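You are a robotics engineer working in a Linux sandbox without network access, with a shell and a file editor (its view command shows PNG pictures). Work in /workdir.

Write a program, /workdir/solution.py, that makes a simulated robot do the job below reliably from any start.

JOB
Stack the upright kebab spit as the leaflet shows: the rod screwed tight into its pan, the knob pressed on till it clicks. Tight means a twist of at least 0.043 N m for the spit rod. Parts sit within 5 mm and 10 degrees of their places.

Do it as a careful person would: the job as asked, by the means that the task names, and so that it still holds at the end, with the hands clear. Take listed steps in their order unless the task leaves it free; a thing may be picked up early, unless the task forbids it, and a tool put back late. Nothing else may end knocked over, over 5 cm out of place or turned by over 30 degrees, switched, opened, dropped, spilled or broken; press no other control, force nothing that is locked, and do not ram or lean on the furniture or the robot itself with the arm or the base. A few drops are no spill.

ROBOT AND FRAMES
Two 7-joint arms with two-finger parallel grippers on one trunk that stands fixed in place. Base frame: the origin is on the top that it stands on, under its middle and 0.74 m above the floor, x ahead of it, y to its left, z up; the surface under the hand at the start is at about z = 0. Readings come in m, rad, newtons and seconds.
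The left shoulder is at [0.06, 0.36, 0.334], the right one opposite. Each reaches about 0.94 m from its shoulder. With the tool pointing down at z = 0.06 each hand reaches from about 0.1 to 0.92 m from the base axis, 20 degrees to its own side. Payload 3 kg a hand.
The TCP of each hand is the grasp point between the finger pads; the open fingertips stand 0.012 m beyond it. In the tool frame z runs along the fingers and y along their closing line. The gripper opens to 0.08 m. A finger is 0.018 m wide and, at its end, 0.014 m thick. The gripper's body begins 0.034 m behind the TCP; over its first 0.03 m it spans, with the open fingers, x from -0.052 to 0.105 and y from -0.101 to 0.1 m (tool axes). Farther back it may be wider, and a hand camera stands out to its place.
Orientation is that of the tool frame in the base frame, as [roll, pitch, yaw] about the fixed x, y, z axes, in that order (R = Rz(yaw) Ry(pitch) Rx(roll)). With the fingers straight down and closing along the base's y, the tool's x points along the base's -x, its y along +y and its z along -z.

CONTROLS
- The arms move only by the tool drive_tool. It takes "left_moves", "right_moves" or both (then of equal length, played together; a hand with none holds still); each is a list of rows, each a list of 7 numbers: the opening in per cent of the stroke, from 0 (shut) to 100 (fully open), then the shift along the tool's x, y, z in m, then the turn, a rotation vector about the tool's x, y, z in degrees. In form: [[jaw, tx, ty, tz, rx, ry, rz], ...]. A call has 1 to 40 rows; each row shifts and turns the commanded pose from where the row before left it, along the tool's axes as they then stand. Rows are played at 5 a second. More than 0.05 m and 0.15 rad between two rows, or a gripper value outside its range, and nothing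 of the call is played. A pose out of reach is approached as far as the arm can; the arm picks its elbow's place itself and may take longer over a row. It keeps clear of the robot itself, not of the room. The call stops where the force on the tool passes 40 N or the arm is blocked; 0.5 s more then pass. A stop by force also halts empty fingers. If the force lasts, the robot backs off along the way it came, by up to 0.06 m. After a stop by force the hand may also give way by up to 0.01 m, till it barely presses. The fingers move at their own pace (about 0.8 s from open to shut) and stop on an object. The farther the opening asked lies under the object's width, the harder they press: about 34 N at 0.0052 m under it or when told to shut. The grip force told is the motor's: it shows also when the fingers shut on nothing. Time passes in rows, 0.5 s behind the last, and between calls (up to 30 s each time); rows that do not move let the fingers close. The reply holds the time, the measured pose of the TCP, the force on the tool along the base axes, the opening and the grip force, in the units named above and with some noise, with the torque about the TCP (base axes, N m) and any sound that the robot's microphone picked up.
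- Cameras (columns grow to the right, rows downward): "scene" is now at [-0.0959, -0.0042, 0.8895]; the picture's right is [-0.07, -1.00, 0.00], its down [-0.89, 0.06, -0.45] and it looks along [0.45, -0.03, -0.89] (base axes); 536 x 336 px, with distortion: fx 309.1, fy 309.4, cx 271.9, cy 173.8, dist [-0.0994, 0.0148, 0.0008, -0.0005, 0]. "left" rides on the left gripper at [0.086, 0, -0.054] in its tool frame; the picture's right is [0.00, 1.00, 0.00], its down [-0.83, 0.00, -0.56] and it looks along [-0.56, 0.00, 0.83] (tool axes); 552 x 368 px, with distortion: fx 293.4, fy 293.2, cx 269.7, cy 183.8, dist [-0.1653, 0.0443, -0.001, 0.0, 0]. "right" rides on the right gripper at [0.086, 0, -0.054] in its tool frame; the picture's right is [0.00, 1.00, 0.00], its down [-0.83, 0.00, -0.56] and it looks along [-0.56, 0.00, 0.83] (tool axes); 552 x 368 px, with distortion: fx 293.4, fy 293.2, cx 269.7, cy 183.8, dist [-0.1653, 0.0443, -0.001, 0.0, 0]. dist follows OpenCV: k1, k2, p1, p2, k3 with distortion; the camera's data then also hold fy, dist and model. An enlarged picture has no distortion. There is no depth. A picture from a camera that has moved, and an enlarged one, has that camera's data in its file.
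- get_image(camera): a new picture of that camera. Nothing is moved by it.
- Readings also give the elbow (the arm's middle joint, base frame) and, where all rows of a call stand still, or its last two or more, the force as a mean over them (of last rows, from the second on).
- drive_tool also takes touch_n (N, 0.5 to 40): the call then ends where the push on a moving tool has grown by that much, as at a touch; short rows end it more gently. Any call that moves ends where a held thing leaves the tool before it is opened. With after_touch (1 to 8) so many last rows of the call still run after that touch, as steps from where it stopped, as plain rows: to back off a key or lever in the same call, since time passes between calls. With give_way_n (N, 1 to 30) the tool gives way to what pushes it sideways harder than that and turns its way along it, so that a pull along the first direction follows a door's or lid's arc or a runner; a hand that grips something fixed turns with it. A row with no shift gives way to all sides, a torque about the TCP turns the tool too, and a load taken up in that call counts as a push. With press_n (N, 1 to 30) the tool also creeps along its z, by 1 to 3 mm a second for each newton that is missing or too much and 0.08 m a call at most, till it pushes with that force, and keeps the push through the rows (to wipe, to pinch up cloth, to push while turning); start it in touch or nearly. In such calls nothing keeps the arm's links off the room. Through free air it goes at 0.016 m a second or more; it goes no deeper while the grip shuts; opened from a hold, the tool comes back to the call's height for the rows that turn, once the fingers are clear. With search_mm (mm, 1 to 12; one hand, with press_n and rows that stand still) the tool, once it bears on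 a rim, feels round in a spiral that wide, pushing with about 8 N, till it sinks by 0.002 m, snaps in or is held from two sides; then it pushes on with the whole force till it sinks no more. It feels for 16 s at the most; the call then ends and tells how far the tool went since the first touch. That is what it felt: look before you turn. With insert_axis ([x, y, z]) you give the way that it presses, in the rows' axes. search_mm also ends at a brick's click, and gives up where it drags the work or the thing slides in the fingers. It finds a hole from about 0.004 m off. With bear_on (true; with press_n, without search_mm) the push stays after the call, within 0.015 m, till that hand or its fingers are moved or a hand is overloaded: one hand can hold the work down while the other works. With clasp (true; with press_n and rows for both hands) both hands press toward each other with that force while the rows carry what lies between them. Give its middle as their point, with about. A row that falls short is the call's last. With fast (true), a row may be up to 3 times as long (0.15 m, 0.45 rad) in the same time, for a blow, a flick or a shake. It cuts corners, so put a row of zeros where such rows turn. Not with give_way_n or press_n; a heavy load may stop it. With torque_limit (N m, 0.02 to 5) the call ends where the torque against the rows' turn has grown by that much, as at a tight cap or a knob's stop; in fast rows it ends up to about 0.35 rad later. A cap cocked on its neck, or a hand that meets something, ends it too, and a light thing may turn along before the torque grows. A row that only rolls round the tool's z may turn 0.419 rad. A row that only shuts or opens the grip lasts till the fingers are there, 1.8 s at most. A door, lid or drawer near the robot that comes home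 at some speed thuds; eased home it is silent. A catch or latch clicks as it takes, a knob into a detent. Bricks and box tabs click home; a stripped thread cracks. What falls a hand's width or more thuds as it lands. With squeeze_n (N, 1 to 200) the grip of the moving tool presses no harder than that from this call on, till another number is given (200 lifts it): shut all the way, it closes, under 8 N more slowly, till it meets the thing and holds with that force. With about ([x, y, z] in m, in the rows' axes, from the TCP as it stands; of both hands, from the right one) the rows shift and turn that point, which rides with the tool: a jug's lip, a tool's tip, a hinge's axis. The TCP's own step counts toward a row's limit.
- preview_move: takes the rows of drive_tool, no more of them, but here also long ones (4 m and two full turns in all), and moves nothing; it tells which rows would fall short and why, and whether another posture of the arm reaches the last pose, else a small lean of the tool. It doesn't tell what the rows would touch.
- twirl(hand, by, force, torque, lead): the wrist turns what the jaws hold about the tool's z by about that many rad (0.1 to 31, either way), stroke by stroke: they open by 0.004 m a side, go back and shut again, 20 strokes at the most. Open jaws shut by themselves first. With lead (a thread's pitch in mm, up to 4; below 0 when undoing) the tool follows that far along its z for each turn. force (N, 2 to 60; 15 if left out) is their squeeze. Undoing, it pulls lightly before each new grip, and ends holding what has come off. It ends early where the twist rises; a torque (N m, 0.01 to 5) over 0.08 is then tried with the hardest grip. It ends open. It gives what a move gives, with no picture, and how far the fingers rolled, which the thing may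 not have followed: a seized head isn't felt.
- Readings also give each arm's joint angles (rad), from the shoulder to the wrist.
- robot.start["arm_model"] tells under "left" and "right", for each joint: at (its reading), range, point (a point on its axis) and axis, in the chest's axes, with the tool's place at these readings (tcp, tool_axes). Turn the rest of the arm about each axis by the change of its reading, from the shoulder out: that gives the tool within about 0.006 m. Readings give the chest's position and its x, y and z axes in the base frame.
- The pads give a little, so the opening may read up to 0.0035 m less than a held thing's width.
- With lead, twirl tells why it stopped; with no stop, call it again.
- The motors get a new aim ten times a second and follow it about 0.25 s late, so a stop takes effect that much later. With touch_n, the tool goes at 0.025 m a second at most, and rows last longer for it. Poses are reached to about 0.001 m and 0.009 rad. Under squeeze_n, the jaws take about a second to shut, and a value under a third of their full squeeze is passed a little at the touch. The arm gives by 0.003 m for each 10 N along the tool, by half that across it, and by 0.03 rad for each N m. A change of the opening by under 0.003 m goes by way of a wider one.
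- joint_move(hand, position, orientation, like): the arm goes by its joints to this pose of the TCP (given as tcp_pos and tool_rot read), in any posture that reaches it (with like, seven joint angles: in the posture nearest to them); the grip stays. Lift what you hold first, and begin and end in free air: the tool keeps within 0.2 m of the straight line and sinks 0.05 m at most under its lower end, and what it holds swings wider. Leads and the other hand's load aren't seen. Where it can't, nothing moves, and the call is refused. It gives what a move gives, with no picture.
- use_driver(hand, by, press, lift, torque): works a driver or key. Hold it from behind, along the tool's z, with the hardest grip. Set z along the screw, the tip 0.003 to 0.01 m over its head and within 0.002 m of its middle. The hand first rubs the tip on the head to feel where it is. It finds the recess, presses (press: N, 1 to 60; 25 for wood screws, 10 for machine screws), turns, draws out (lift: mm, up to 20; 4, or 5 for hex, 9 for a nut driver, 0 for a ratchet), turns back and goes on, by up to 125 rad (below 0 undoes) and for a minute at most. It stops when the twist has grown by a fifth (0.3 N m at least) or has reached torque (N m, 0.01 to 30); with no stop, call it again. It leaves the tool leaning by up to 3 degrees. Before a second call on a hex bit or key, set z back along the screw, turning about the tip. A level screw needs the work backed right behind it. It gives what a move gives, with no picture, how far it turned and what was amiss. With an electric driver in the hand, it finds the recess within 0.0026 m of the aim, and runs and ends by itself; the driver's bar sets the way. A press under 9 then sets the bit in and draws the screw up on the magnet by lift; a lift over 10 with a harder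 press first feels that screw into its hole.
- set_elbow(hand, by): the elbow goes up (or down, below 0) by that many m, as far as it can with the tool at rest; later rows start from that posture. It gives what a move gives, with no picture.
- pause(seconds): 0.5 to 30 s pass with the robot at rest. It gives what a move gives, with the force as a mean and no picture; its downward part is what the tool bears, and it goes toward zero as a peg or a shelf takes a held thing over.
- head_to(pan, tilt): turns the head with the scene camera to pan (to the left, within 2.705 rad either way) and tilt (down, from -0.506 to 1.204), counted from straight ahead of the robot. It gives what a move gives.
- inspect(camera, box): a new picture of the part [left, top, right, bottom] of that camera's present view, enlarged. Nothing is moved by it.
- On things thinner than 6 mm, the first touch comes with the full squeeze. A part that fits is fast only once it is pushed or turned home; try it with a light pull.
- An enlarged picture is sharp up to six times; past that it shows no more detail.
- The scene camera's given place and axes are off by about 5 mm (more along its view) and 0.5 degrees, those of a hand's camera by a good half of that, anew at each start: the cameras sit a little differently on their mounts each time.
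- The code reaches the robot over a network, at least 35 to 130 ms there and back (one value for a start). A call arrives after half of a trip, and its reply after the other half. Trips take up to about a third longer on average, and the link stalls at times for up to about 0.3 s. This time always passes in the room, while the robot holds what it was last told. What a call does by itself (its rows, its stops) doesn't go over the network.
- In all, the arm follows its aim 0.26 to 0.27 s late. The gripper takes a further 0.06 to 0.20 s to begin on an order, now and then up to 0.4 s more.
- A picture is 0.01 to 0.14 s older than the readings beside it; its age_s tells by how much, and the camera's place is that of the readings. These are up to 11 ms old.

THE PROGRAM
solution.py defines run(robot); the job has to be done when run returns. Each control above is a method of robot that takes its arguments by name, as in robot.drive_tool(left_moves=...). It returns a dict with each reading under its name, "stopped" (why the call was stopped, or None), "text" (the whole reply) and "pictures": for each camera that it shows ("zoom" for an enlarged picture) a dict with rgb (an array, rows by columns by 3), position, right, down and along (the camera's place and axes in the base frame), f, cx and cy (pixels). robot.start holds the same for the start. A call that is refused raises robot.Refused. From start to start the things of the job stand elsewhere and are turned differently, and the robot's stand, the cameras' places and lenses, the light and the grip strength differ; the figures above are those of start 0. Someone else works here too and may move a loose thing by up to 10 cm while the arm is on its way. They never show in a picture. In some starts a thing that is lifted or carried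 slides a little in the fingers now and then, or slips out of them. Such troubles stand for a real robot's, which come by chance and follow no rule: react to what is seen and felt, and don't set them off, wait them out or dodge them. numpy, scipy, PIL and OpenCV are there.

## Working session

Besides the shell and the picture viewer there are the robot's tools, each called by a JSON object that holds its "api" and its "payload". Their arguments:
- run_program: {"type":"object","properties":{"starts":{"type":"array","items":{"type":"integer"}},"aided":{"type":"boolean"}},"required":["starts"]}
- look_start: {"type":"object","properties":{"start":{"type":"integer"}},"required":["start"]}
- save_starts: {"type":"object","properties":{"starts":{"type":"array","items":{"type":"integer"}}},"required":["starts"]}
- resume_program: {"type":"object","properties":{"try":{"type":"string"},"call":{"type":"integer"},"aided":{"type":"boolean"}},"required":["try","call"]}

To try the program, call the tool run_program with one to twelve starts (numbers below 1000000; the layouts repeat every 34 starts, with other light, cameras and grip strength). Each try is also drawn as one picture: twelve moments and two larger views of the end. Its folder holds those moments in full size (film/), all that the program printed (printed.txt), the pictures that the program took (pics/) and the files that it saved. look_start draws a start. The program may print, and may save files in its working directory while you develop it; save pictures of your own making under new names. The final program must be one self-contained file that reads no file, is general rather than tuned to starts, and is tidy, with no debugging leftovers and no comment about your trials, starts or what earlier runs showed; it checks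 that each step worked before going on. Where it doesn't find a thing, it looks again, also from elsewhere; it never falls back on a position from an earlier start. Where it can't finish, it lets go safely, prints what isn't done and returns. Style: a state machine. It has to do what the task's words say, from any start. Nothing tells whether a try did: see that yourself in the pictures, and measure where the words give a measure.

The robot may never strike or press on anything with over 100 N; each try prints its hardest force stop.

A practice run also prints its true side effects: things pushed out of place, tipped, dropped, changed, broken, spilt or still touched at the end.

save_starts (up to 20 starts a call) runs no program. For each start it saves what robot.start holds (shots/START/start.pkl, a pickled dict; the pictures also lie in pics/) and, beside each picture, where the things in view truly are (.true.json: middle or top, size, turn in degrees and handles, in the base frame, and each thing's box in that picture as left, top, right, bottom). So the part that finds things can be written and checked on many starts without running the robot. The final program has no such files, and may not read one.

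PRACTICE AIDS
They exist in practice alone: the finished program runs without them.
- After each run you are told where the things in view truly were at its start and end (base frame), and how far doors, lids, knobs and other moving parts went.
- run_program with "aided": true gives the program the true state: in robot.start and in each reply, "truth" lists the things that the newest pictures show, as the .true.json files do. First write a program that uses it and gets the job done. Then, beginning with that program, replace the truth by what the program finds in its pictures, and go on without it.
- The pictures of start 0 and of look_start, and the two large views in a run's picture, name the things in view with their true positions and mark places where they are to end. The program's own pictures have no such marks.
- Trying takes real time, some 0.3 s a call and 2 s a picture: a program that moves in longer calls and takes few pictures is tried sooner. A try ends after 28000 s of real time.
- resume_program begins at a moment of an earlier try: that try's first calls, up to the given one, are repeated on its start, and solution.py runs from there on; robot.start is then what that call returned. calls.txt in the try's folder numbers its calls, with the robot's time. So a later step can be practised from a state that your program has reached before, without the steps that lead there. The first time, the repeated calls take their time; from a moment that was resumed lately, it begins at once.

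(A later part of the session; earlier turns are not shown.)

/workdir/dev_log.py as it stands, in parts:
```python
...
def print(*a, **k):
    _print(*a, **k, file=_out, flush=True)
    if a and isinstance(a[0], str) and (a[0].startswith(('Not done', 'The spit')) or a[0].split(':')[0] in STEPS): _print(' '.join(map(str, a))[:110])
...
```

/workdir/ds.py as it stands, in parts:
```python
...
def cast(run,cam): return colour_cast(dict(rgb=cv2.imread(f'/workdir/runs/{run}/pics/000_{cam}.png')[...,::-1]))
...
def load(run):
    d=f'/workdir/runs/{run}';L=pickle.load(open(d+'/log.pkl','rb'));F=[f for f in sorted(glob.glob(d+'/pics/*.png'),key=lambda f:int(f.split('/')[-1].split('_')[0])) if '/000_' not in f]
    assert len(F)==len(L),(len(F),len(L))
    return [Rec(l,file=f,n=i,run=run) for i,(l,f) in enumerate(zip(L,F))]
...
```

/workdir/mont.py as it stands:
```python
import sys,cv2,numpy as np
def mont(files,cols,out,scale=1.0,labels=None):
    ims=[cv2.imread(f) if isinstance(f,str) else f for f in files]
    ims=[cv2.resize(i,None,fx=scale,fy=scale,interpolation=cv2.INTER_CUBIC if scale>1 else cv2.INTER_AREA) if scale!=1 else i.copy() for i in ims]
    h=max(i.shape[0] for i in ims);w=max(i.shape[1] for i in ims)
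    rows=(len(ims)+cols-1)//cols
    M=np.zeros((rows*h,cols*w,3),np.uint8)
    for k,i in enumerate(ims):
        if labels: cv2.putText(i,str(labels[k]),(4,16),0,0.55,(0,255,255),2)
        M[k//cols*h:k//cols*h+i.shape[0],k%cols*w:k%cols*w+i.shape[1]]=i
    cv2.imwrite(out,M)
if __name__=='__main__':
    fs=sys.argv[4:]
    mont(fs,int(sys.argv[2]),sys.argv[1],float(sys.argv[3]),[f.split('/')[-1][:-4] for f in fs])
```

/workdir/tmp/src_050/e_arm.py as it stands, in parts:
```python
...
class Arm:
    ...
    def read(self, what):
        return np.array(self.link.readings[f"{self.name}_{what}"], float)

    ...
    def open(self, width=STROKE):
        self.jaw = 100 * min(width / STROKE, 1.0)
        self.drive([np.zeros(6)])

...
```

{"api": "run_program", "payload": {"starts": [29,63,97,131,27,61,30,64,58,65], "aided": true}}

```text
start 29: the program ran to its end; ended at 718 s after 324 calls; force stops 0; side effects: none; picture: runs/050_start29/film.png
truly, at the start (base frame, m): spit drip pan middle [0.345, -0.051, 0.01], turned -95.0 degrees; onion slice middle [0.309, -0.337, 0.015], turned 174.0 degrees; kefta patty middle [0.117, 0.011, 0.009], turned -5.0 degrees; tomato slice middle [0.295, -0.225, 0.014], turned -103.0 degrees; kefta patty middle [0.166, 0.215, 0.009], turned -136.0 degrees; zucchini slice middle [0.16, -0.162, 0.007], turned -136.0 degrees; kefta patty middle [0.509, 0.315, 0.009], turned -74.0 degrees; lemon slice middle [0.397, -0.403, 0.006], turned -114.0 degrees; spit rod middle [0.382, 0.324, 0.075], turned -104.0 degrees; spit knob middle [0.359, 0.081, 0.015], turned -154.0 degrees; leaflet middle [0.619, -0.04, 0.133], turned -90.0 degrees; rod holder middle [0.382, 0.324, 0.02], turned -104.0 degrees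; meat board middle [0.37, 0.18, 0.004], turned -90.0 degrees
truly, at the end (base frame, m): spit drip pan middle [0.344, -0.052, 0.01], turned -95.0 degrees; onion slice middle [0.344, -0.052, 0.027], turned -176.0 degrees; kefta patty middle [0.343, -0.052, 0.104], turned -2.0 degrees; tomato slice middle [0.345, -0.052, 0.058], turned -73.0 degrees; kefta patty middle [0.344, -0.052, 0.073], turned -165.0 degrees; zucchini slice middle [0.344, -0.053, 0.088], turned -87.0 degrees; kefta patty middle [0.345, -0.052, 0.043], turned -129.0 degrees; lemon slice middle [0.344, -0.052, 0.119], turned -64.0 degrees; spit rod middle [0.344, -0.052, 0.078], turned -69.0 degrees; spit knob middle [0.344, -0.052, 0.145], turned -167.0 degrees; window sash middle [0.217, 0.653, 0.775], turned to 0.0 degrees (shut 0.0, open 80.0); second left window handle middle [0.779, -0.464, 0.637], turned to 0.0 degrees (shut 0.0, open 90.0); second left window sash middle [0.853, -0.211, 0.775], turned to 0.0 degrees (shut 0.0, open 80.0)
truly, parts that move: window sash turns from 0 (shut) to 80 (open) degrees: 0 at the start, 0 to 0 on the way, 0 at the end; second left window sash turns from 0 (shut) to 80 (open) degrees: 0 at the start, 0 to 0 on the way, 0 at the end; second left window handle turns from 0 (shut) to 90 (open) degrees: 0 at the start, 0 to 0 on the way, 0 at the end
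The spit is stacked.

start 63: the program ran to its end; ended at 724 s after 324 calls; force stops 0; side effects: none; picture: runs/050_start63/film.png
truly, at the start (base frame, m): spit drip pan middle [0.345, -0.051, 0.01], turned -95.0 degrees; onion slice middle [0.309, -0.337, 0.015], turned 174.0 degrees; kefta patty middle [0.117, 0.011, 0.009], turned -5.0 degrees; tomato slice middle [0.295, -0.225, 0.014], turned -103.0 degrees; kefta patty middle [0.166, 0.215, 0.009], turned -136.0 degrees; zucchini slice middle [0.159, -0.163, 0.007], turned -136.0 degrees; kefta patty middle [0.509, 0.315, 0.009], turned -74.0 degrees; lemon slice middle [0.397, -0.403, 0.006], turned -114.0 degrees; spit rod middle [0.382, 0.324, 0.075], turned -104.0 degrees; spit knob middle [0.359, 0.081, 0.015], turned -154.0 degrees; rod holder middle [0.382, 0.324, 0.02], turned -104.0 degrees; leaflet middle [0.619, -0.04, 0.133], turned -90.0 degrees; meat board middle [0.37, 0.18, 0.004], turned -90.0 degrees; vegetable board middle [0.34, -0.27, 0.004], turned -90.0 degrees
truly, at the end (base frame, m): spit drip pan middle [0.344, -0.052, 0.01], turned -95.0 degrees; onion slice middle [0.343, -0.052, 0.027], turned -166.0 degrees; kefta patty middle [0.344, -0.052, 0.104], turned -5.0 degrees; tomato slice middle [0.343, -0.052, 0.058], turned -64.0 degrees; kefta patty middle [0.344, -0.052, 0.073], turned -166.0 degrees; zucchini slice middle [0.345, -0.052, 0.088], turned -157.0 degrees; kefta patty middle [0.345, -0.053, 0.043], turned -134.0 degrees; lemon slice middle [0.345, -0.052, 0.119], turned -60.0 degrees; spit rod middle [0.344, -0.052, 0.078], turned -97.0 degrees; spit knob middle [0.344, -0.052, 0.145], turned -164.0 degrees; window sash middle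 [0.217, 0.653, 0.775], turned to 0.0 degrees (shut 0.0, open 80.0); second left window handle middle [0.779, -0.465, 0.637], turned to 0.0 degrees (shut 0.0, open 90.0); second left window sash middle [0.853, -0.211, 0.775], turned to 0.0 degrees (shut 0.0, open 80.0)
truly, parts that move: window sash turns from 0 (shut) to 80 (open) degrees: 0 at the start, 0 to 0 on the way, 0 at the end; second left window sash turns from 0 (shut) to 80 (open) degrees: 0 at the start, 0 to 0 on the way, 0 at the end; second left window handle turns from 0 (shut) to 90 (open) degrees: 0 at the start, 0 to 0 on the way, 0 at the end
The spit is stacked.

start 97: the program ran to its end; ended at 724 s after 322 calls; force stops 0; side effects: none; picture: runs/050_start97/film.png
truly, at the start (base frame, m): spit drip pan middle [0.345, -0.051, 0.01], turned -95.0 degrees; onion slice middle [0.309, -0.337, 0.015], turned 174.0 degrees; kefta patty middle [0.117, 0.011, 0.009], turned -5.0 degrees; tomato slice middle [0.295, -0.225, 0.014], turned -103.0 degrees; kefta patty middle [0.166, 0.215, 0.009], turned -136.0 degrees; zucchini slice middle [0.159, -0.163, 0.007], turned -136.0 degrees; kefta patty middle [0.509, 0.315, 0.009], turned -74.0 degrees; lemon slice middle [0.397, -0.403, 0.006], turned -114.0 degrees; spit rod middle [0.382, 0.324, 0.075], turned -104.0 degrees; spit knob middle [0.359, 0.081, 0.015], turned -154.0 degrees; leaflet middle [0.619, -0.04, 0.133], turned -90.0 degrees; rod holder middle [0.382, 0.324, 0.02], turned -104.0 degrees; meat board middle [0.37, 0.18, 0.004], turned -90.0 degrees; vegetable board middle [0.34, -0.27, 0.004], turned -90.0 degrees
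truly, at the end (base frame, m): spit drip pan middle [0.344, -0.05, 0.01], turned -95.0 degrees; onion slice middle [0.344, -0.051, 0.027], turned -166.0 degrees; kefta patty middle [0.344, -0.049, 0.104], turned -6.0 degrees; tomato slice middle [0.345, -0.05, 0.058], turned -83.0 degrees; kefta patty middle [0.343, -0.05, 0.043], turned -156.0 degrees; zucchini slice middle [0.345, -0.05, 0.088], turned -96.0 degrees; kefta patty middle [0.343, -0.05, 0.073], turned -144.0 degrees; lemon slice middle [0.344, -0.05, 0.119], turned -65.0 degrees; spit rod middle [0.344, -0.05, 0.078], turned -74.0 degrees; spit knob middle [0.344, -0.05, 0.145], turned -154.0 degrees; window sash middle [0.217, 0.653, 0.775], turned to 0.0 degrees (shut 0.0, open 80.0); second left window handle middle [0.779, -0.465, 0.637], turned to 0.0 degrees (shut 0.0, open 90.0); second left window sash middle [0.853, -0.211, 0.775], turned to 0.0 degrees (shut 0.0, open 80.0)
truly, parts that move: window sash turns from 0 (shut) to 80 (open) degrees: 0 at the start, 0 to 0 on the way, 0 at the end; second left window sash turns from 0 (shut) to 80 (open) degrees: 0 at the start, 0 to 0 on the way, 0 at the end; second left window handle turns from 0 (shut) to 90 (open) degrees: 0 at the start, 0 to 0 on the way, 0 at the end
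The spit is stacked.

start 131: the program ran to its end; ended at 2262 s after 1132 calls; force stops 0; side effects: none; picture: runs/050_start131/film.png
truly, at the start (base frame, m): spit drip pan middle [0.345, -0.051, 0.01], turned -95.0 degrees; onion slice middle [0.309, -0.337, 0.015], turned 174.0 degrees; kefta patty middle [0.117, 0.011, 0.009], turned -5.0 degrees; tomato slice middle [0.295, -0.225, 0.014], turned -103.0 degrees; kefta patty middle [0.166, 0.215, 0.009], turned -136.0 degrees; zucchini slice middle [0.159, -0.163, 0.007], turned -136.0 degrees; kefta patty middle [0.509, 0.315, 0.009], turned -74.0 degrees; lemon slice middle [0.397, -0.403, 0.006], turned -114.0 degrees; spit rod middle [0.382, 0.324, 0.075], turned -104.0 degrees; spit knob middle [0.359, 0.081, 0.015], turned -154.0 degrees; leaflet middle [0.619, -0.04, 0.133], turned -90.0 degrees; rod holder middle [0.382, 0.324, 0.02], turned -104.0 degrees; vegetable board middle [0.34, -0.27, 0.004], turned -90.0 degrees; meat board middle [0.37, 0.18, 0.004], turned -90.0 degrees
truly, at the end (base frame, m): spit drip pan middle [0.346, -0.051, 0.01], turned -95.0 degrees; onion slice middle [0.345, -0.051, 0.027], turned 5.0 degrees; kefta patty middle [0.117, 0.011, 0.009], turned -5.0 degrees; tomato slice middle [0.29, -0.223, 0.014], turned -105.0 degrees; kefta patty middle [0.346, -0.05, 0.043], turned 175.0 degrees; zucchini slice middle [0.159, -0.163, 0.007], turned -136.0 degrees; kefta patty middle [0.509, 0.315, 0.009], turned -74.0 degrees; lemon slice middle [0.397, -0.403, 0.006], turned -114.0 degrees; spit rod middle [0.346, -0.051, 0.078], turned 60.0 degrees; spit knob middle [0.359, 0.081, 0.015], turned -154.0 degrees; window sash middle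 [0.217, 0.653, 0.775], turned to 0.0 degrees (shut 0.0, open 80.0); second left window handle middle [0.779, -0.465, 0.637], turned to 0.0 degrees (shut 0.0, open 90.0); second left window sash middle [0.853, -0.211, 0.775], turned to 0.0 degrees (shut 0.0, open 80.0)
truly, parts that move: window sash turns from 0 (shut) to 80 (open) degrees: 0 at the start, 0 to 0 on the way, 0 at the end; second left window handle turns from 0 (shut) to 90 (open) degrees: 0 at the start, 0 to 0 on the way, 0 at the end; second left window sash turns from 0 (shut) to 80 (open) degrees: 0 at the start, 0 to 0 on the way, 0 at the end
onion: it is not where it seemed to be
onion: it is not where it seemed to be
onion: it is not where it seemed to be
onion: it is not where it seemed to be
onion: it is not where it seemed to be
onion: it is not where it seemed to be
onion: it is not where it seemed to be
onion: it is not where it seemed to be
onion: it is not where it seemed to be
onion: it is not where it seemed to be
onion: it is not where it seemed to be
onion: it is not where it seemed to be
onion: it is not where it seemed to be
tomato: it is not where it seemed to be
tomato: it is not where it seemed to be
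tomato: it is not where it seemed to be
tomato: it is not where it seemed to be
tomato: it is not where it seemed to be
tomato: it is not where it seemed to be
tomato: it is not where it seemed to be
tomato: it is not where it seemed to be
tomato: it is not where it seemed to be
tomato: it is not where it seemed to be
tomato: it is not where it seemed to be
tomato: it is not where it seemed to be
tomato: it is not where it seemed to be
tomato: the pan is not where it was
tomato: the pan is not where it was
Not done: tomato, patty, zucchini, patty, lemon, knob

start 27: the program ran to its end; ended at 838 s after 375 calls; force stops 0; side effects: none; picture: runs/050_start27/film.png
truly, at the start (base frame, m): spit drip pan middle [0.173, 0.169, 0.01], turned 136.0 degrees; onion slice middle [0.466, -0.176, 0.012], turned 29.0 degrees; tomato slice middle [0.157, -0.005, 0.006], turned 69.0 degrees; kefta patty middle [0.548, 0.458, 0.009], turned -91.0 degrees; zucchini slice middle [0.177, -0.148, 0.007], turned 174.0 degrees; kefta patty middle [0.396, 0.38, 0.017], turned -29.0 degrees; lemon slice middle [0.406, -0.007, 0.014], turned 56.0 degrees; spit rod middle [0.365, 0.512, 0.075], turned -92.0 degrees; spit knob middle [0.431, 0.063, 0.015], turned -16.0 degrees; leaflet middle [0.623, 0.147, 0.133], turned -91.0 degrees; rod holder middle [0.365, 0.512, 0.02], turned -92.0 degrees; meat board middle [0.37, 0.38, 0.004], turned -90.0 degrees; vegetable board middle [0.355, -0.105, 0.004], turned -90.0 degrees
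truly, at the end (base frame, m): spit drip pan middle [0.173, 0.168, 0.01], turned 136.0 degrees; onion slice middle [0.173, 0.168, 0.027], turned 10.0 degrees; kefta patty middle [0.172, 0.167, 0.104], turned 94.0 degrees; tomato slice middle [0.173, 0.168, 0.058], turned 70.0 degrees; kefta patty middle [0.173, 0.168, 0.043], turned 130.0 degrees; zucchini slice middle [0.173, 0.168, 0.088], turned 95.0 degrees; kefta patty middle [0.174, 0.167, 0.073], turned -7.0 degrees; lemon slice middle [0.174, 0.168, 0.119], turned 88.0 degrees; spit rod middle [0.173, 0.168, 0.078], turned 6.0 degrees; spit knob middle [0.173, 0.168, 0.145], turned 84.0 degrees; second left window handle middle [0.779, -0.264, 0.637], turned to 0.0 degrees (shut 0.0, open 90.0)
truly, parts that move: second left window sash turns from 0 (shut) to 80 (open) degrees: 0 at the start, 0 to 0 on the way, 0 at the end; second left window handle turns from 0 (shut) to 90 (open) degrees: 0 at the start, 0 to 0 on the way, 0 at the end
The spit is stacked.

start 61: the program ran to its end; ended at 739 s after 427 calls; force stops 0; side effects: none; picture: runs/050_start61/film.png
truly, at the start (base frame, m): spit drip pan middle [0.173, 0.169, 0.01], turned 136.0 degrees; onion slice middle [0.466, -0.176, 0.012], turned 29.0 degrees; tomato slice middle [0.157, -0.005, 0.006], turned 69.0 degrees; kefta patty middle [0.548, 0.458, 0.009], turned -91.0 degrees; zucchini slice middle [0.177, -0.148, 0.007], turned 174.0 degrees; kefta patty middle [0.396, 0.38, 0.017], turned -29.0 degrees; lemon slice middle [0.406, -0.008, 0.014], turned 56.0 degrees; spit rod middle [0.365, 0.511, 0.075], turned -92.0 degrees; spit knob middle [0.431, 0.063, 0.015], turned -16.0 degrees; leaflet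 middle [0.623, 0.147, 0.133], turned -91.0 degrees; rod holder middle [0.365, 0.511, 0.02], turned -92.0 degrees; meat board middle [0.37, 0.38, 0.004], turned -90.0 degrees; vegetable board middle [0.355, -0.105, 0.004], turned -90.0 degrees
truly, at the end (base frame, m): spit drip pan middle [0.173, 0.169, 0.01], turned 136.0 degrees; onion slice middle [0.466, -0.176, 0.012], turned 29.0 degrees; kefta patty middle [0.198, 0.54, 0.009], turned -136.0 degrees; tomato slice middle [0.157, -0.005, 0.006], turned 69.0 degrees; kefta patty middle [0.548, 0.458, 0.009], turned -91.0 degrees; zucchini slice middle [0.177, -0.148, 0.007], turned 174.0 degrees; kefta patty middle [0.396, 0.38, 0.017], turned -29.0 degrees; lemon slice middle [0.406, -0.008, 0.014], turned 56.0 degrees; spit rod middle [0.48, 0.403, 0.012], turned 11.0 degrees; spit knob middle [0.431, 0.063, 0.015], turned -16.0 degrees; second left window handle middle [0.779, -0.265, 0.637], turned to 0.0 degrees (shut 0.0, open 90.0)
truly, parts that move: second left window handle turns from 0 (shut) to 90 (open) degrees: 0 at the start, 0 to 0 on the way, 0 at the end
rod: stopped (left hand): the held thing left the tool; the commanded pose is now the measured one
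rod: the fingers did not close on it
rod: it is not on the spit
rod: neither hand can take it
rod: the fingers did not close on it
rod: it is not where it seemed to be
rod: neither hand can take it
rod: the fingers did not close on it
rod: neither hand can take it
rod: it is not where it seemed to be
rod: neither hand can take it
rod: it is not where it seemed to be
rod: the fingers did not close on it
rod: it is not where it seemed to be
rod: neither hand can take it
Not done: rod, onion, patty, tomato, patty, zucchini, patty, lemon, knob

start 30: the program ran to its end; ended at 838 s after 403 calls; force stops 0; side effects: none; picture: runs/050_start30/film.png
truly, at the start (base frame, m): spit drip pan middle [0.297, -0.008, 0.01], turned -85.0 degrees; onion slice middle [0.289, -0.199, 0.015], turned -75.0 degrees; kefta patty middle [0.099, 0.156, 0.014], turned -63.0 degrees; tomato slice middle [0.148, -0.128, 0.006], turned 83.0 degrees; kefta patty middle [0.228, 0.329, 0.009], turned 29.0 degrees; zucchini slice middle [0.06, -0.136, 0.007], turned 156.0 degrees; kefta patty middle [0.527, 0.309, 0.009], turned -156.0 degrees; lemon slice middle [0.414, -0.218, 0.011], turned -175.0 degrees; spit rod middle [0.357, 0.335, 0.075], turned -91.0 degrees; spit knob middle [0.119, -0.008, 0.015], turned 134.0 degrees; leaflet middle [0.569, 0.01, 0.133], turned -89.0 degrees; rod holder middle [0.357, 0.335, 0.02], turned -91.0 degrees; meat board middle [0.223, 0.201, 0.004], turned -102.0 degrees
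truly, at the end (base frame, m): spit drip pan middle [0.298, -0.006, 0.01], turned -86.0 degrees; onion slice middle [0.298, -0.007, 0.027], turned -62.0 degrees; kefta patty middle [0.298, -0.006, 0.073], turned -173.0 degrees; tomato slice middle [0.299, -0.006, 0.058], turned 116.0 degrees; kefta patty middle [0.298, -0.006, 0.043], turned 49.0 degrees; zucchini slice middle [0.298, -0.006, 0.088], turned -168.0 degrees; kefta patty middle [0.297, -0.006, 0.104], turned 156.0 degrees; lemon slice middle [0.298, -0.006, 0.119], turned 163.0 degrees; spit rod middle [0.298, -0.006, 0.078], turned -134.0 degrees; spit knob middle [0.298, -0.006, 0.145], turned -104.0 degrees; second left window handle middle [0.729, -0.414, 0.637], turned to 0.0 degrees (shut 0.0, open 90.0); second left window sash middle [0.803, -0.161, 0.775], turned to 0.0 degrees (shut 0.0, open 80.0)
truly, parts that move: second left window handle turns from 0 (shut) to 90 (open) degrees: 0 at the start, 0 to 0 on the way, 0 at the end; second left window sash turns from 0 (shut) to 80 (open) degrees: 0 at the start, 0 to 0 on the way, 0 at the end
knob: stopped (left hand): the held thing left the tool; the commanded pose is now the measured one
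knob: it is not on the spit
The spit is stacked.

start 64: the program ran to its end; ended at 1119 s after 584 calls; force stops 0; side effects: none; picture: runs/050_start64/film.png
truly, at the start (base frame, m): spit drip pan middle [0.297, -0.008, 0.01], turned -85.0 degrees; onion slice middle [0.289, -0.199, 0.015], turned -75.0 degrees; kefta patty middle [0.099, 0.156, 0.014], turned -63.0 degrees; tomato slice middle [0.148, -0.128, 0.006], turned 83.0 degrees; kefta patty middle [0.228, 0.329, 0.009], turned 29.0 degrees; zucchini slice middle [0.06, -0.136, 0.007], turned 156.0 degrees; kefta patty middle [0.527, 0.309, 0.009], turned -156.0 degrees; lemon slice middle [0.414, -0.218, 0.011], turned -175.0 degrees; spit rod middle [0.357, 0.335, 0.075], turned -91.0 degrees; spit knob middle [0.119, -0.008, 0.015], turned 134.0 degrees; leaflet middle [0.569, 0.01, 0.133], turned -89.0 degrees; rod holder middle [0.357, 0.335, 0.02], turned -91.0 degrees; meat board middle [0.223, 0.201, 0.004], turned -102.0 degrees
truly, at the end (base frame, m): spit drip pan middle [0.297, -0.008, 0.01], turned -85.0 degrees; onion slice middle [0.296, -0.009, 0.027], turned -55.0 degrees; kefta patty middle [0.296, -0.008, 0.073], turned -151.0 degrees; tomato slice middle [0.297, -0.007, 0.058], turned 102.0 degrees; kefta patty middle [0.296, -0.009, 0.043], turned 72.0 degrees; zucchini slice middle [0.296, -0.008, 0.088], turned -158.0 degrees; kefta patty middle [0.297, -0.007, 0.104], turned 164.0 degrees; lemon slice middle [0.298, -0.009, 0.119], turned 174.0 degrees; spit rod middle [0.297, -0.008, 0.078], turned -84.0 degrees; spit knob middle [0.066, -0.056, 0.015], turned 125.0 degrees; second left window handle middle [0.729, -0.414, 0.637], turned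 to 0.0 degrees (shut 0.0, open 90.0); second left window sash middle [0.803, -0.161, 0.775], turned to 0.0 degrees (shut 0.0, open 80.0)
truly, parts that move: second left window sash turns from 0 (shut) to 80 (open) degrees: 0 at the start, 0 to 0 on the way, 0 at the end; second left window handle turns from 0 (shut) to 90 (open) degrees: 0 at the start, 0 to 0 on the way, 0 at the end
knob: it is not where it seemed to be
knob: neither hand can take it
knob: it is not where it seemed to be
knob: it is not where it seemed to be
knob: it is not where it seemed to be
knob: it is not where it seemed to be
knob: it is not where it seemed to be
knob: it is not where it seemed to be
knob: it is not where it seemed to be
knob: it is not where it seemed to be
knob: it is not where it seemed to be
knob: it is not where it seemed to be
knob: it is not where it seemed to be
knob: it is not where it seemed to be
knob: it is not where it seemed to be
Not done: knob

start 58: the program ran to its end; ended at 856 s after 425 calls; force stops 0; side effects: none; picture: runs/050_start58/film.png
truly, at the start (base frame, m): spit drip pan middle [0.283, 0.041, 0.01], turned -93.0 degrees; onion slice middle [0.468, -0.336, 0.007], turned -9.0 degrees; kefta patty middle [0.424, 0.423, 0.009], turned 15.0 degrees; tomato slice middle [0.126, -0.064, 0.006], turned -170.0 degrees; kefta patty middle [0.253, 0.268, 0.017], turned -169.0 degrees; zucchini slice middle [0.309, -0.355, 0.007], turned -58.0 degrees; kefta patty middle [0.542, 0.286, 0.009], turned 161.0 degrees; lemon slice middle [0.108, -0.237, 0.006], turned 125.0 degrees; spit rod middle [0.313, 0.348, 0.075], turned -94.0 degrees; spit knob middle [0.438, -0.201, 0.015], turned -4.0 degrees; leaflet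 middle [0.569, 0.01, 0.133], turned -90.0 degrees; rod holder middle [0.313, 0.348, 0.02], turned -94.0 degrees; meat board middle [0.285, 0.224, 0.004], turned -98.0 degrees
truly, at the end (base frame, m): spit drip pan middle [0.281, 0.039, 0.01], turned -93.0 degrees; onion slice middle [0.28, 0.039, 0.027], turned 11.0 degrees; kefta patty middle [0.281, 0.04, 0.043], turned -25.0 degrees; tomato slice middle [0.28, 0.039, 0.058], turned -139.0 degrees; kefta patty middle [0.282, 0.04, 0.073], turned -139.0 degrees; zucchini slice middle [0.28, 0.039, 0.088], turned -48.0 degrees; kefta patty middle [0.28, 0.039, 0.104], turned 30.0 degrees; lemon slice middle [0.281, 0.04, 0.119], turned 65.0 degrees; spit rod middle [0.281, 0.039, 0.078], turned 146.0 degrees; spit knob middle [0.281, 0.039, 0.145], turned -6.0 degrees; second left window handle middle [0.729, -0.415, 0.637], turned to 0.0 degrees (shut 0.0, open 90.0); second left window sash middle [0.803, -0.161, 0.775], turned to 0.0 degrees (shut 0.0, open 80.0)
truly, parts that move: second left window sash turns from 0 (shut) to 80 (open) degrees: 0 at the start, 0 to 0 on the way, 0 at the end; second left window handle turns from 0 (shut) to 90 (open) degrees: 0 at the start, 0 to 0 on the way, 0 at the end
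rod: stopped in row 7 (right hand): the held thing left the tool; the commanded pose is now the measured one
rod: it is not on the spit
knob: stopped in row 7 (left hand): the held thing left the tool; the commanded pose is now the measured one
knob: it is not on the spit
The spit is stacked.

start 65: the program ran to its end; ended at 716 s after 336 calls; force stops 0; side effects: none; picture: runs/050_start65/film.png
truly, at the start (base frame, m): spit drip pan middle [0.242, -0.019, 0.01], turned 55.0 degrees; onion slice middle [0.502, -0.393, 0.007], turned -111.0 degrees; kefta patty middle [0.354, 0.214, 0.017], turned -112.0 degrees; tomato slice middle [0.448, -0.09, 0.006], turned -61.0 degrees; kefta patty middle [0.424, 0.084, 0.009], turned 20.0 degrees; zucchini slice middle [0.363, -0.241, 0.015], turned -22.0 degrees; kefta patty middle [0.524, 0.256, 0.013], turned -1.0 degrees; lemon slice middle [0.192, -0.333, 0.006], turned -60.0 degrees; spit rod middle [0.38, 0.322, 0.075], turned -116.0 degrees; spit knob middle [0.461, -0.017, 0.015], turned 131.0 degrees; leaflet middle [0.619, -0.04, 0.133], turned -90.0 degrees; rod holder middle [0.38, 0.322, 0.02], turned -116.0 degrees; meat board middle [0.365, 0.194, 0.004], turned -90.0 degrees; vegetable board middle [0.359, -0.317, 0.004], turned -78.0 degrees
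truly, at the end (base frame, m): spit drip pan middle [0.241, -0.019, 0.01], turned 56.0 degrees; onion slice middle [0.242, -0.019, 0.027], turned -40.0 degrees; kefta patty middle [0.241, -0.018, 0.043], turned -114.0 degrees; tomato slice middle [0.24, -0.018, 0.058], turned -32.0 degrees; kefta patty middle [0.241, -0.018, 0.073], turned 41.0 degrees; zucchini slice middle [0.241, -0.019, 0.088], turned 28.0 degrees; kefta patty middle [0.241, -0.02, 0.104], turned -55.0 degrees; lemon slice middle [0.241, -0.019, 0.119], turned -119.0 degrees; spit rod middle [0.241, -0.019, 0.078], turned -113.0 degrees; spit knob middle [0.241, -0.019, 0.145], turned 121.0 degrees; window sash middle [0.217, 0.653, 0.775], turned to 0.0 degrees (shut 0.0, open 80.0); second left window handle middle [0.779, -0.465, 0.637], turned to 0.0 degrees (shut 0.0, open 90.0); second left window sash middle [0.853, -0.211, 0.775], turned to 0.0 degrees (shut 0.0, open 80.0)
truly, parts that move: window sash turns from 0 (shut) to 80 (open) degrees: 0 at the start, 0 to 0 on the way, 0 at the end; second left window sash turns from 0 (shut) to 80 (open) degrees: 0 at the start, 0 to 0 on the way, 0 at the end; second left window handle turns from 0 (shut) to 90 (open) degrees: 0 at the start, 0 to 0 on the way, 0 at the end
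The spit is stacked.
```

```bash
cd /workdir; grep -v TOUCH runs/050_start131/log.txt | cut -c1-200 | head -50; grep fit_ runs/050_start131/log.txt | tail -32 | cut -c1-150
```

```text
  THINGS lem 1.20 [ 0.4 -0.4] zuc 1.20 [ 0.16 -0.16] oni 1.20 [ 0.32 -0.34] tom 1.08 [ 0.3  -0.23] pat 0.97 [0.52 0.31] kno 0.97 [0.36 0.08] pat 0.94 [0.17 0.21] hol 0.93 [0.39 0.32] pat 0.87 [0.12 0.
16s survey rod left pics=7 cpu=2.6
36s calibrate rod right pics=11 cpu=1.5
59s calibrate rod left pics=15 cpu=1.4
      fit_loose rod [0.3835 0.3244 0.075 ] tilt 0.0 s=[0.9  0.88] err [1.5 0.4 0. ] tilt 0
  HOVER rod right lean=0 cost=1.5 z=0.1120
      fit_loose rod [0.3835 0.3244 0.075 ] tilt 0.0 s=[0.9  0.88 0.89] err [1.5 0.4 0. ] tilt 0
      fit_pan carry d=[1.2 1.3] s=[0.84] err [1.1 0.1 0. ] tilt 0
      fit_held_rod d=[ 1.6 -1.3 -0. ] err [0.1 0.8 0.4] tilt 0
      fit_held_rod d=[ 0.3 -0.1 -0. ] err [ 0.2  0.8 -0.4] tilt 1
  IN rod [0. 0.] foot 0.0152 [-0.7  0.2]
  HOVER rod right lean=0 cost=1.7 z=0.1120
      fit_pan screw_rod d=[0.9 0. ] s=[0.81] err [1.8 0.2 0. ] tilt 0
    [screw_rod] twirl t=162.2 p=[ 0.3454 -0.0509  0.1248] F=[ 0.2 -0.2  0.7] w=0.0146   ['fingers rolled: 12.008', 'strokes: 5']
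    [screw_rod] twirl t=212.5 p=[ 0.345  -0.0514  0.1221] F=[-0.1  0.2 -0.7] w=0.0147   ['fingers rolled: 12.008', 'strokes: 5']
    [screw_rod] twirl t=263.1 p=[ 0.345  -0.0516  0.1203] F=[ 0.2  0.3 -0.5] w=0.0146   ['fingers rolled: 12.008', 'strokes: 5']
    [screw_rod] twirl t=280.2 p=[ 0.345  -0.0514  0.1196] F=[-0.2  0.1 -0.4] w=0.0141  the twist at the wrist rose to the torque asked for ['fingers rolled: 1.1', 'strokes: 3']
    [screw_rod] drive_tool t=284.9 p=[ 0.346  -0.0518  0.1194] F=[-1.2 -1.6  0.6] w=0.0072  stopped in row 2 (right hand): the torque grew by the amount asked []
288s screw_rod onion right pics=24 cpu=1.4
onion: it is not where it seemed to be
300s recover onion left pics=25 cpu=0.0
  THINGS lem 1.20 [ 0.4 -0.4] zuc 1.20 [ 0.16 -0.16] oni 1.20 [ 0.32 -0.34] tom 1.08 [ 0.3  -0.23] pat 0.97 [0.52 0.31] kno 0.97 [0.36 0.08] pat 0.94 [0.17 0.21] hol 0.88 [0.39 0.32] pat 0.87 [0.12 0.
308s survey onion left pics=32 cpu=2.0
  THINGS oni 0.50 [0.27 0.21] oni 0.40 [0.26 0.17] oni 0.67 [0.48 0.22] zuc 0.64 [0.4  0.32] tom 1.20 [ 0.3  -0.23] zuc 1.20 [ 0.16 -0.16] oni 1.20 [ 0.31 -0.34] lem 1.17 [ 0.4  -0.39] pat 0.98 [0.12 
348s search onion right pics=39 cpu=12.6
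onion: it is not where it seemed to be
361s recover onion left pics=40 cpu=0.0
  THINGS lem 1.20 [ 0.4 -0.4] zuc 1.20 [ 0.16 -0.16] oni 1.20 [ 0.32 -0.34] tom 1.08 [ 0.3  -0.23] pat 0.97 [0.52 0.31] kno 0.96 [0.36 0.08] pat 0.94 [0.17 0.21] hol 0.88 [0.39 0.32] pat 0.86 [0.12 0.
367s survey onion left pics=47 cpu=2.4
  THINGS zuc 0.56 [0.41 0.3 ] oni 0.55 [0.26 0.16] oni 0.71 [0.48 0.21] oni 0.66 [0.47 0.15] zuc 1.20 [ 0.16 -0.16] oni 1.07 [ 0.31 -0.34] pat 0.95 [0.12 0.01] lem 0.94 [ 0.39 -0.4 ] kno 0.91 [0.36 0.
417s search onion right pics=54 cpu=13.0
onion: it is not where it seemed to be
432s recover onion left pics=55 cpu=0.0
  THINGS lem 1.20 [ 0.4 -0.4] zuc 1.20 [ 0.16 -0.16] oni 1.20 [ 0.32 -0.34] tom 1.07 [ 0.3  -0.23] pat 0.98 [0.52 0.31] kno 0.96 [0.36 0.08] pat 0.94 [0.17 0.21] hol 0.88 [0.39 0.32] pat 0.87 [0.12 0.
438s survey onion left pics=62 cpu=2.5
  THINGS oni 0.51 [0.27 0.21] zuc 1.00 [ 0.39 -0.39] zuc 0.56 [0.4  0.31] oni 0.50 [ 0.29 -0.22] lem 1.20 [ 0.39 -0.4 ] oni 1.20 [ 0.31 -0.34] zuc 1.20 [ 0.16 -0.16] pat 0.98 [0.12 0.01] kno 0.85 [0.3
487s search onion right pics=69 cpu=11.5
onion: it is not where it seemed to be
502s recover onion left pics=70 cpu=0.0
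  THINGS lem 1.20 [ 0.4 -0.4] zuc 1.20 [ 0.16 -0.16] oni 1.20 [ 0.32 -0.34] tom 1.08 [ 0.3  -0.23] pat 0.97 [0.52 0.31] kno 0.97 [0.36 0.08] pat 0.94 [0.17 0.21] hol 0.88 [0.39 0.32] pat 0.86 [0.12 0.
508s survey onion left pics=77 cpu=2.1
  THINGS oni 0.55 [0.26 0.16] zuc 0.52 [0.41 0.3 ] zuc 0.66 [0.4  0.32] oni 0.50 [ 0.29 -0.22] oni 0.51 [ 0.29 -0.22] lem 1.20 [ 0.39 -0.4 ] oni 1.20 [ 0.31 -0.34] zuc 1.20 [ 0.16 -0.16] tom 1.20 [ 0.
560s search onion right pics=84 cpu=12.3
onion: it is not where it seemed to be
572s recover onion left pics=85 cpu=0.0
  THINGS lem 1.20 [ 0.4 -0.4] zuc 1.20 [ 0.16 -0.16] oni 1.20 [ 0.32 -0.34] tom 1.08 [ 0.3  -0.23] pat 0.97 [0.52 0.31] kno 0.96 [0.37 0.08] pat 0.94 [0.17 0.21] hol 0.87 [0.39 0.32] pat 0.86 [0.12 0.
579s survey onion left pics=92 cpu=2.3
  THINGS oni 0.48 [0.27 0.21] oni 0.40 [0.26 0.17] zuc 0.59 [0.41 0.32] pat 0.51 [ 0.3  -0.24] lem 1.20 [ 0.39 -0.4 ] oni 1.20 [ 0.31 -0.34] zuc 1.20 [ 0.16 -0.16] tom 1.20 [ 0.3  -0.23] pat 0.97 [0.1
622s search onion right pics=99 cpu=12.8
onion: it is not where it seemed to be
      fit_loose rod [0.3835 0.3244 0.075 ] tilt 0.0 s=[0.9  0.88] err [1.5 0.4 0. ] tilt 0
      fit_loose rod [0.3835 0.3244 0.075 ] tilt 0.0 s=[0.9  0.88 0.89] err [1.5 0.4 0. ] tilt 0
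      fit_pan carry d=[1.2 1.3] s=[0.84] err [1.1 0.1 0. ] tilt 0
      fit_held_rod d=[ 1.6 -1.3 -0. ] err [0.1 0.8 0.4] tilt 0
      fit_held_rod d=[ 0.3 -0.1 -0. ] err [ 0.2  0.8 -0.4] tilt 1
      fit_pan screw_rod d=[0.9 0. ] s=[0.81] err [1.8 0.2 0. ] tilt 0
      fit_loose onion [ 0.3106 -0.3365  0.0155] tilt 0.0 s=[0.86 0.92] err [1.6 0.5 0.5] tilt 0
      fit_loose onion [ 0.3105 -0.3364  0.0153] tilt 0.0 s=[0.86 0.9  0.89] err [1.5 0.6 0.3] tilt 0
      fit_pan carry d=[0.5 0.2] s=[0.91] err [1.2 0.4 0. ] tilt 0
      fit_held d=[ 3.8  0.4 -0.7] tip=[-0.3 -0.2] s=[0.88] err [1.5 0.6 0.8] tilt 0
      fit_pan thread_slice d=[-0.4 -0.2] s=[0.79] err [0.9 0.2 0. ] tilt 0
      fit_pan verify d=[-0.4 -0.1] s=[0.9] err [0.8 0.3 0. ] tilt 0
      fit_on_spit dz=2.2 s=[0.82] err [2.4 0.1 2.2] tilt 0
      fit_loose patty [0.1677 0.2159 0.0098] tilt 0.0 s=[0.84 0.81] err [1.7 0.9 0.8] tilt 0
      fit_loose patty [0.1675 0.2159 0.0096] tilt 0.0 s=[0.84 0.8  0.86] err [1.5 0.9 0.6] tilt 0
      fit_pan carry d=[ 0.5 -0.2] s=[0.9] err [1.3 0.2 0. ] tilt 0
      fit_held d=[ 0.3 -0.6 -0.4] tip=[-1.4  0.9] s=[0.85] err [0.1 0.3 1. ] tilt 0
      fit_pan thread_slice d=[-0.3  0.1] s=[0.74] err [1.  0.3 0. ] tilt 0
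      fit_pan verify d=[0.1 0.1] s=[0.89] err [1.4 0.3 0. ] tilt 0
      fit_on_spit dz=1.7 s=[0.79] err [ 1.3 -0.1  1.7] tilt 0
      fit_loose tomato [ 0.295  -0.2255  0.0144] tilt 0.0 s=[0.75 0.75] err [ 0.  -0.5  0.4] tilt 0
      fit_loose tomato [ 0.2951 -0.2255  0.0143] tilt 0.0 s=[0.75 0.75 0.75] err [ 0.1 -0.5  0.3] tilt 0
      fit_pan None
      fit_pan None
```

```bash
cd /workdir && cat > t67.py <<'EOF'
exec(open('ds.py').read())
run='050_start131'
for c in ('scene','left','right'): print(c,cast(run,c))
L=load(run)
ex=[r for r in L if r.state in('examine','carry') and r.step>0]
print([(r.n,r.cam,r.state,r.kind) for r in ex])
fs=[f'runs/{run}/pics/000_{c}.png' for c in ('scene','left','right')]+[ex[0].file,ex[1].file]+[r.file for r in ex[-4:]]
mont(fs,3,'tmp/m.png',.9,[f[-14:] for f in fs])
EOF
python3 t67.py
```

```text
scene [0.0465 0.0473]
left [0. 0.]
right [0.0829 0.084 ]
[(24, 'left', 'examine', 'onion'), (39, 'left', 'examine', 'onion'), (54, 'left', 'examine', 'onion'), (69, 'left', 'examine', 'onion'), (84, 'left', 'examine', 'onion'), (99, 'left', 'examine', 'onion'), (114, 'left', 'examine', 'onion'), (129, 'left', 'examine', 'onion'), (144, 'left', 'examine', 'onion'), (159, 'left', 'examine', 'onion'), (174, 'left', 'examine', 'onion'), (189, 'left', 'examine', 'onion'), (204, 'left', 'examine', 'onion'), (219, 'right', 'examine', 'onion'), (220, 'right', 'examine', 'onion'), (222, 'right', 'carry', 'onion'), (223, 'right', 'carry', 'onion'), (227, 'right', 'examine', 'patty'), (228, 'right', 'examine', 'patty'), (230, 'right', 'carry', 'patty'), (231, 'right', 'carry', 'patty'), (235, 'left', 'examine', 'tomato'), (250, 'left', 'examine', 'tomato'), (265, 'left', 'examine', 'tomato'), (280, 'left', 'examine', 'tomato'), (295, 'left', 'examine',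 'tomato'), (310, 'left', 'examine', 'tomato'), (325, 'left', 'examine', 'tomato'), (340, 'left', 'examine', 'tomato'), (355, 'left', 'examine', 'tomato'), (370, 'left', 'examine', 'tomato'), (385, 'left', 'examine', 'tomato'), (400, 'left', 'examine', 'tomato'), (415, 'left', 'examine', 'tomato'), (430, 'left', 'examine', 'tomato'), (431, 'left', 'examine', 'tomato'), (433, 'left', 'carry', 'tomato'), (441, 'left', 'carry', 'tomato')]
```

View /workdir/tmp/m.png

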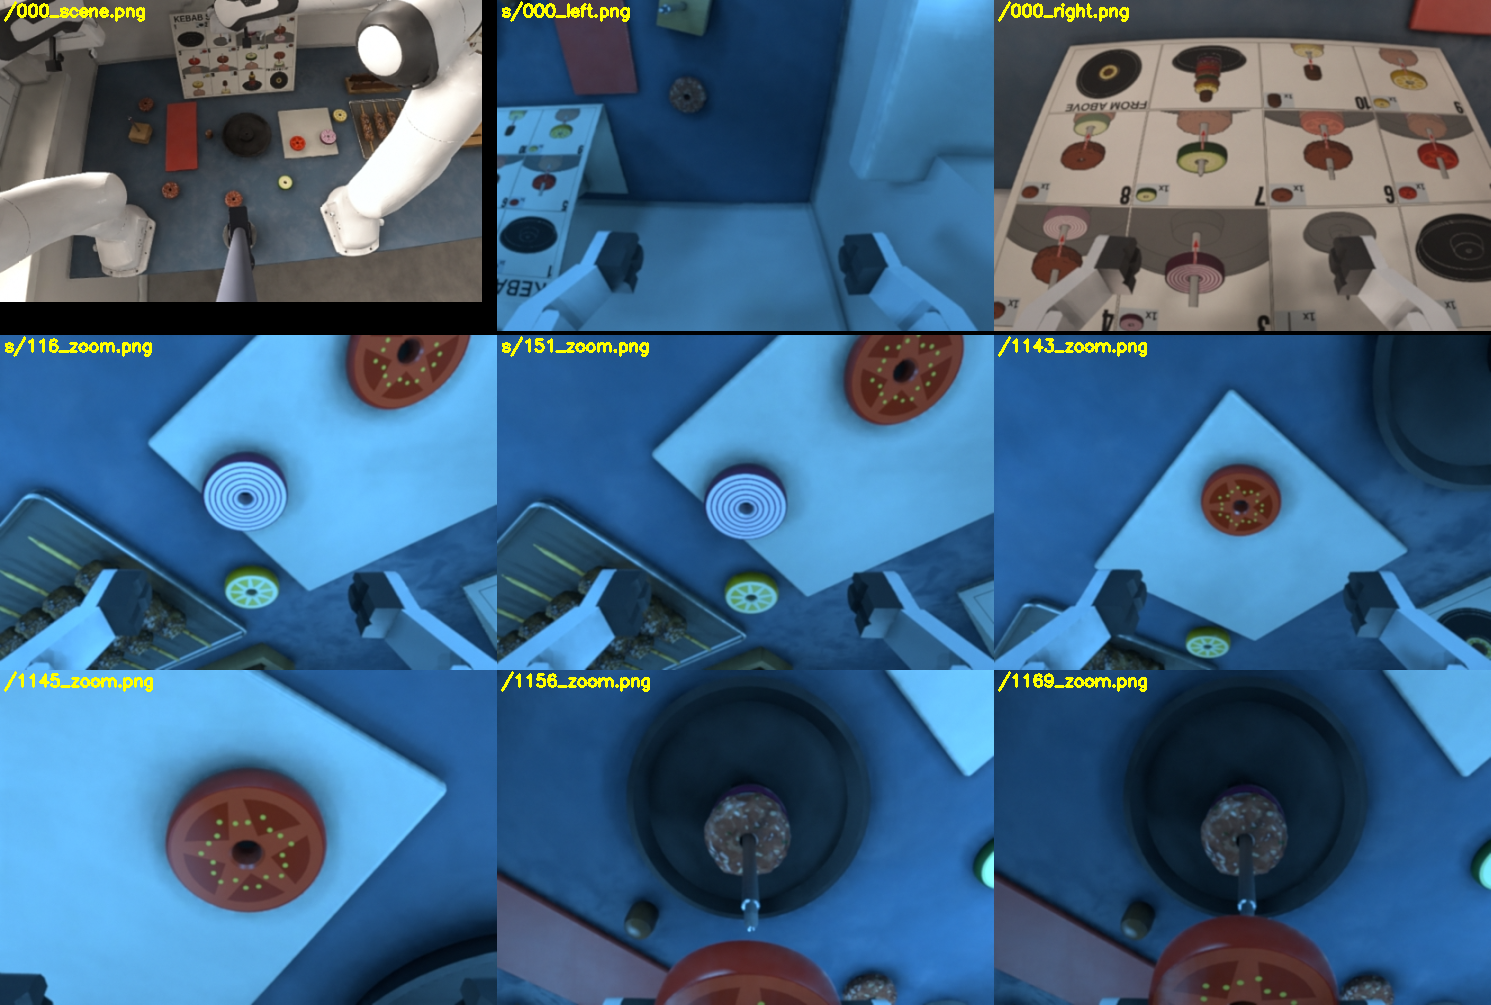

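```bash
cd /workdir; python3 -c "
L=[n for n in range(1020,1400) if n%34<32][:240]
for i in range(0,240,20): print(L[i:i+20])"; du -sh shots; df -h /workdir | tail -1
```

```text
[1020, 1021, 1022, 1023, 1024, 1025, 1026, 1027, 1028, 1029, 1030, 1031, 1032, 1033, 1034, 1035, 1036, 1037, 1038, 1039]
[1040, 1041, 1042, 1043, 1044, 1045, 1046, 1047, 1048, 1049, 1050, 1051, 1054, 1055, 1056, 1057, 1058, 1059, 1060, 1061]
[1062, 1063, 1064, 1065, 1066, 1067, 1068, 1069, 1070, 1071, 1072, 1073, 1074, 1075, 1076, 1077, 1078, 1079, 1080, 1081]
[1082, 1083, 1084, 1085, 1088, 1089, 1090, 1091, 1092, 1093, 1094, 1095, 1096, 1097, 1098, 1099, 1100, 1101, 1102, 1103]
[1104, 1105, 1106, 1107, 1108, 1109, 1110, 1111, 1112, 1113, 1114, 1115, 1116, 1117, 1118, 1119, 1122, 1123, 1124, 1125]
[1126, 1127, 1128, 1129, 1130, 1131, 1132, 1133, 1134, 1135, 1136, 1137, 1138, 1139, 1140, 1141, 1142, 1143, 1144, 1145]
[1146, 1147, 1148, 1149, 1150, 1151, 1152, 1153, 1156, 1157, 1158, 1159, 1160, 1161, 1162, 1163, 1164, 1165, 1166, 1167]
[1168, 1169, 1170, 1171, 1172, 1173, 1174, 1175, 1176, 1177, 1178, 1179, 1180, 1181, 1182, 1183, 1184, 1185, 1186, 1187]
[1190, 1191, 1192, 1193, 1194, 1195, 1196, 1197, 1198, 1199, 1200, 1201, 1202, 1203, 1204, 1205, 1206, 1207, 1208, 1209]
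[1210, 1211, 1212, 1213, 1214, 1215, 1216, 1217, 1218, 1219, 1220, 1221, 1224, 1225, 1226, 1227, 1228, 1229, 1230, 1231]
[1232, 1233, 1234, 1235, 1236, 1237, 1238, 1239, 1240, 1241, 1242, 1243, 1244, 1245, 1246, 1247, 1248, 1249, 1250, 1251]
[1252, 1253, 1254, 1255, 1258, 1259, 1260, 1261, 1262, 1263, 1264, 1265, 1266, 1267, 1268, 1269, 1270, 1271, 1272, 1273]
77M	shots
/dev/vda        252G  5.1G   77G   7% /
```

{"api": "save_starts", "payload": {"starts": [1020,1021,1022,1023,1024,1025,1026,1027,1028,1029,1030,1031,1032,1033,1034,1035,1036,1037,1038,1039]}}

```text
shots/1020: start.pkl, pics/000_scene.true.json, pics/000_right.true.json, pics/000_left.true.json
shots/1021: start.pkl, pics/000_scene.true.json, pics/000_right.true.json, pics/000_left.true.json
shots/1022: start.pkl, pics/000_scene.true.json, pics/000_right.true.json, pics/000_left.true.json
shots/1023: start.pkl, pics/000_scene.true.json, pics/000_right.true.json, pics/000_left.true.json
shots/1024: start.pkl, pics/000_scene.true.json, pics/000_right.true.json, pics/000_left.true.json
shots/1025: start.pkl, pics/000_scene.true.json, pics/000_right.true.json, pics/000_left.true.json
shots/1026: start.pkl, pics/000_scene.true.json, pics/000_right.true.json, pics/000_left.true.json
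shots/1027: start.pkl, pics/000_scene.true.json, pics/000_right.true.json, pics/000_left.true.json
shots/1028: start.pkl, pics/000_scene.true.json, pics/000_right.true.json, pics/000_left.true.json
shots/1029: start.pkl, pics/000_scene.true.json, pics/000_right.true.json, pics/000_left.true.json
shots/1030: start.pkl, pics/000_scene.true.json, pics/000_right.true.json, pics/000_left.true.json
shots/1031: start.pkl, pics/000_scene.true.json, pics/000_right.true.json, pics/000_left.true.json
shots/1032: start.pkl, pics/000_scene.true.json, pics/000_right.true.json, pics/000_left.true.json
shots/1033: start.pkl, pics/000_scene.true.json, pics/000_right.true.json, pics/000_left.true.json
shots/1034: start.pkl, pics/000_scene.true.json, pics/000_right.true.json, pics/000_left.true.json
shots/1035: start.pkl, pics/000_scene.true.json, pics/000_right.true.json, pics/000_left.true.json
shots/1036: start.pkl, pics/000_scene.true.json, pics/000_right.true.json, pics/000_left.true.json
shots/1037: start.pkl, pics/000_scene.true.json, pics/000_right.true.json, pics/000_left.true.json
shots/1038: start.pkl, pics/000_scene.true.json, pics/000_right.true.json, pics/000_left.true.json
shots/1039: start.pkl, pics/000_scene.true.json, pics/000_right.true.json, pics/000_left.true.json
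```

{"api": "save_starts", "payload": {"starts": [1040,1041,1042,1043,1044,1045,1046,1047,1048,1049,1050,1051,1054,1055,1056,1057,1058,1059,1060,1061]}}

```text
shots/1040: start.pkl, pics/000_scene.true.json, pics/000_right.true.json, pics/000_left.true.json
shots/1041: start.pkl, pics/000_scene.true.json, pics/000_right.true.json, pics/000_left.true.json
shots/1042: start.pkl, pics/000_scene.true.json, pics/000_right.true.json, pics/000_left.true.json
shots/1043: start.pkl, pics/000_scene.true.json, pics/000_right.true.json, pics/000_left.true.json
shots/1044: start.pkl, pics/000_scene.true.json, pics/000_right.true.json, pics/000_left.true.json
shots/1045: start.pkl, pics/000_scene.true.json, pics/000_right.true.json, pics/000_left.true.json
shots/1046: start.pkl, pics/000_scene.true.json, pics/000_right.true.json, pics/000_left.true.json
shots/1047: start.pkl, pics/000_scene.true.json, pics/000_right.true.json, pics/000_left.true.json
shots/1048: start.pkl, pics/000_scene.true.json, pics/000_right.true.json, pics/000_left.true.json
shots/1049: start.pkl, pics/000_scene.true.json, pics/000_right.true.json, pics/000_left.true.json
shots/1050: start.pkl, pics/000_scene.true.json, pics/000_right.true.json, pics/000_left.true.json
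shots/1051: start.pkl, pics/000_scene.true.json, pics/000_right.true.json, pics/000_left.true.json
shots/1054: start.pkl, pics/000_scene.true.json, pics/000_right.true.json, pics/000_left.true.json
shots/1055: start.pkl, pics/000_scene.true.json, pics/000_right.true.json, pics/000_left.true.json
shots/1056: start.pkl, pics/000_scene.true.json, pics/000_right.true.json, pics/000_left.true.json
shots/1057: start.pkl, pics/000_scene.true.json, pics/000_right.true.json, pics/000_left.true.json
shots/1058: start.pkl, pics/000_scene.true.json, pics/000_right.true.json, pics/000_left.true.json
shots/1059: start.pkl, pics/000_scene.true.json, pics/000_right.true.json, pics/000_left.true.json
shots/1060: start.pkl, pics/000_scene.true.json, pics/000_right.true.json, pics/000_left.true.json
shots/1061: start.pkl, pics/000_scene.true.json, pics/000_right.true.json, pics/000_left.true.json
```

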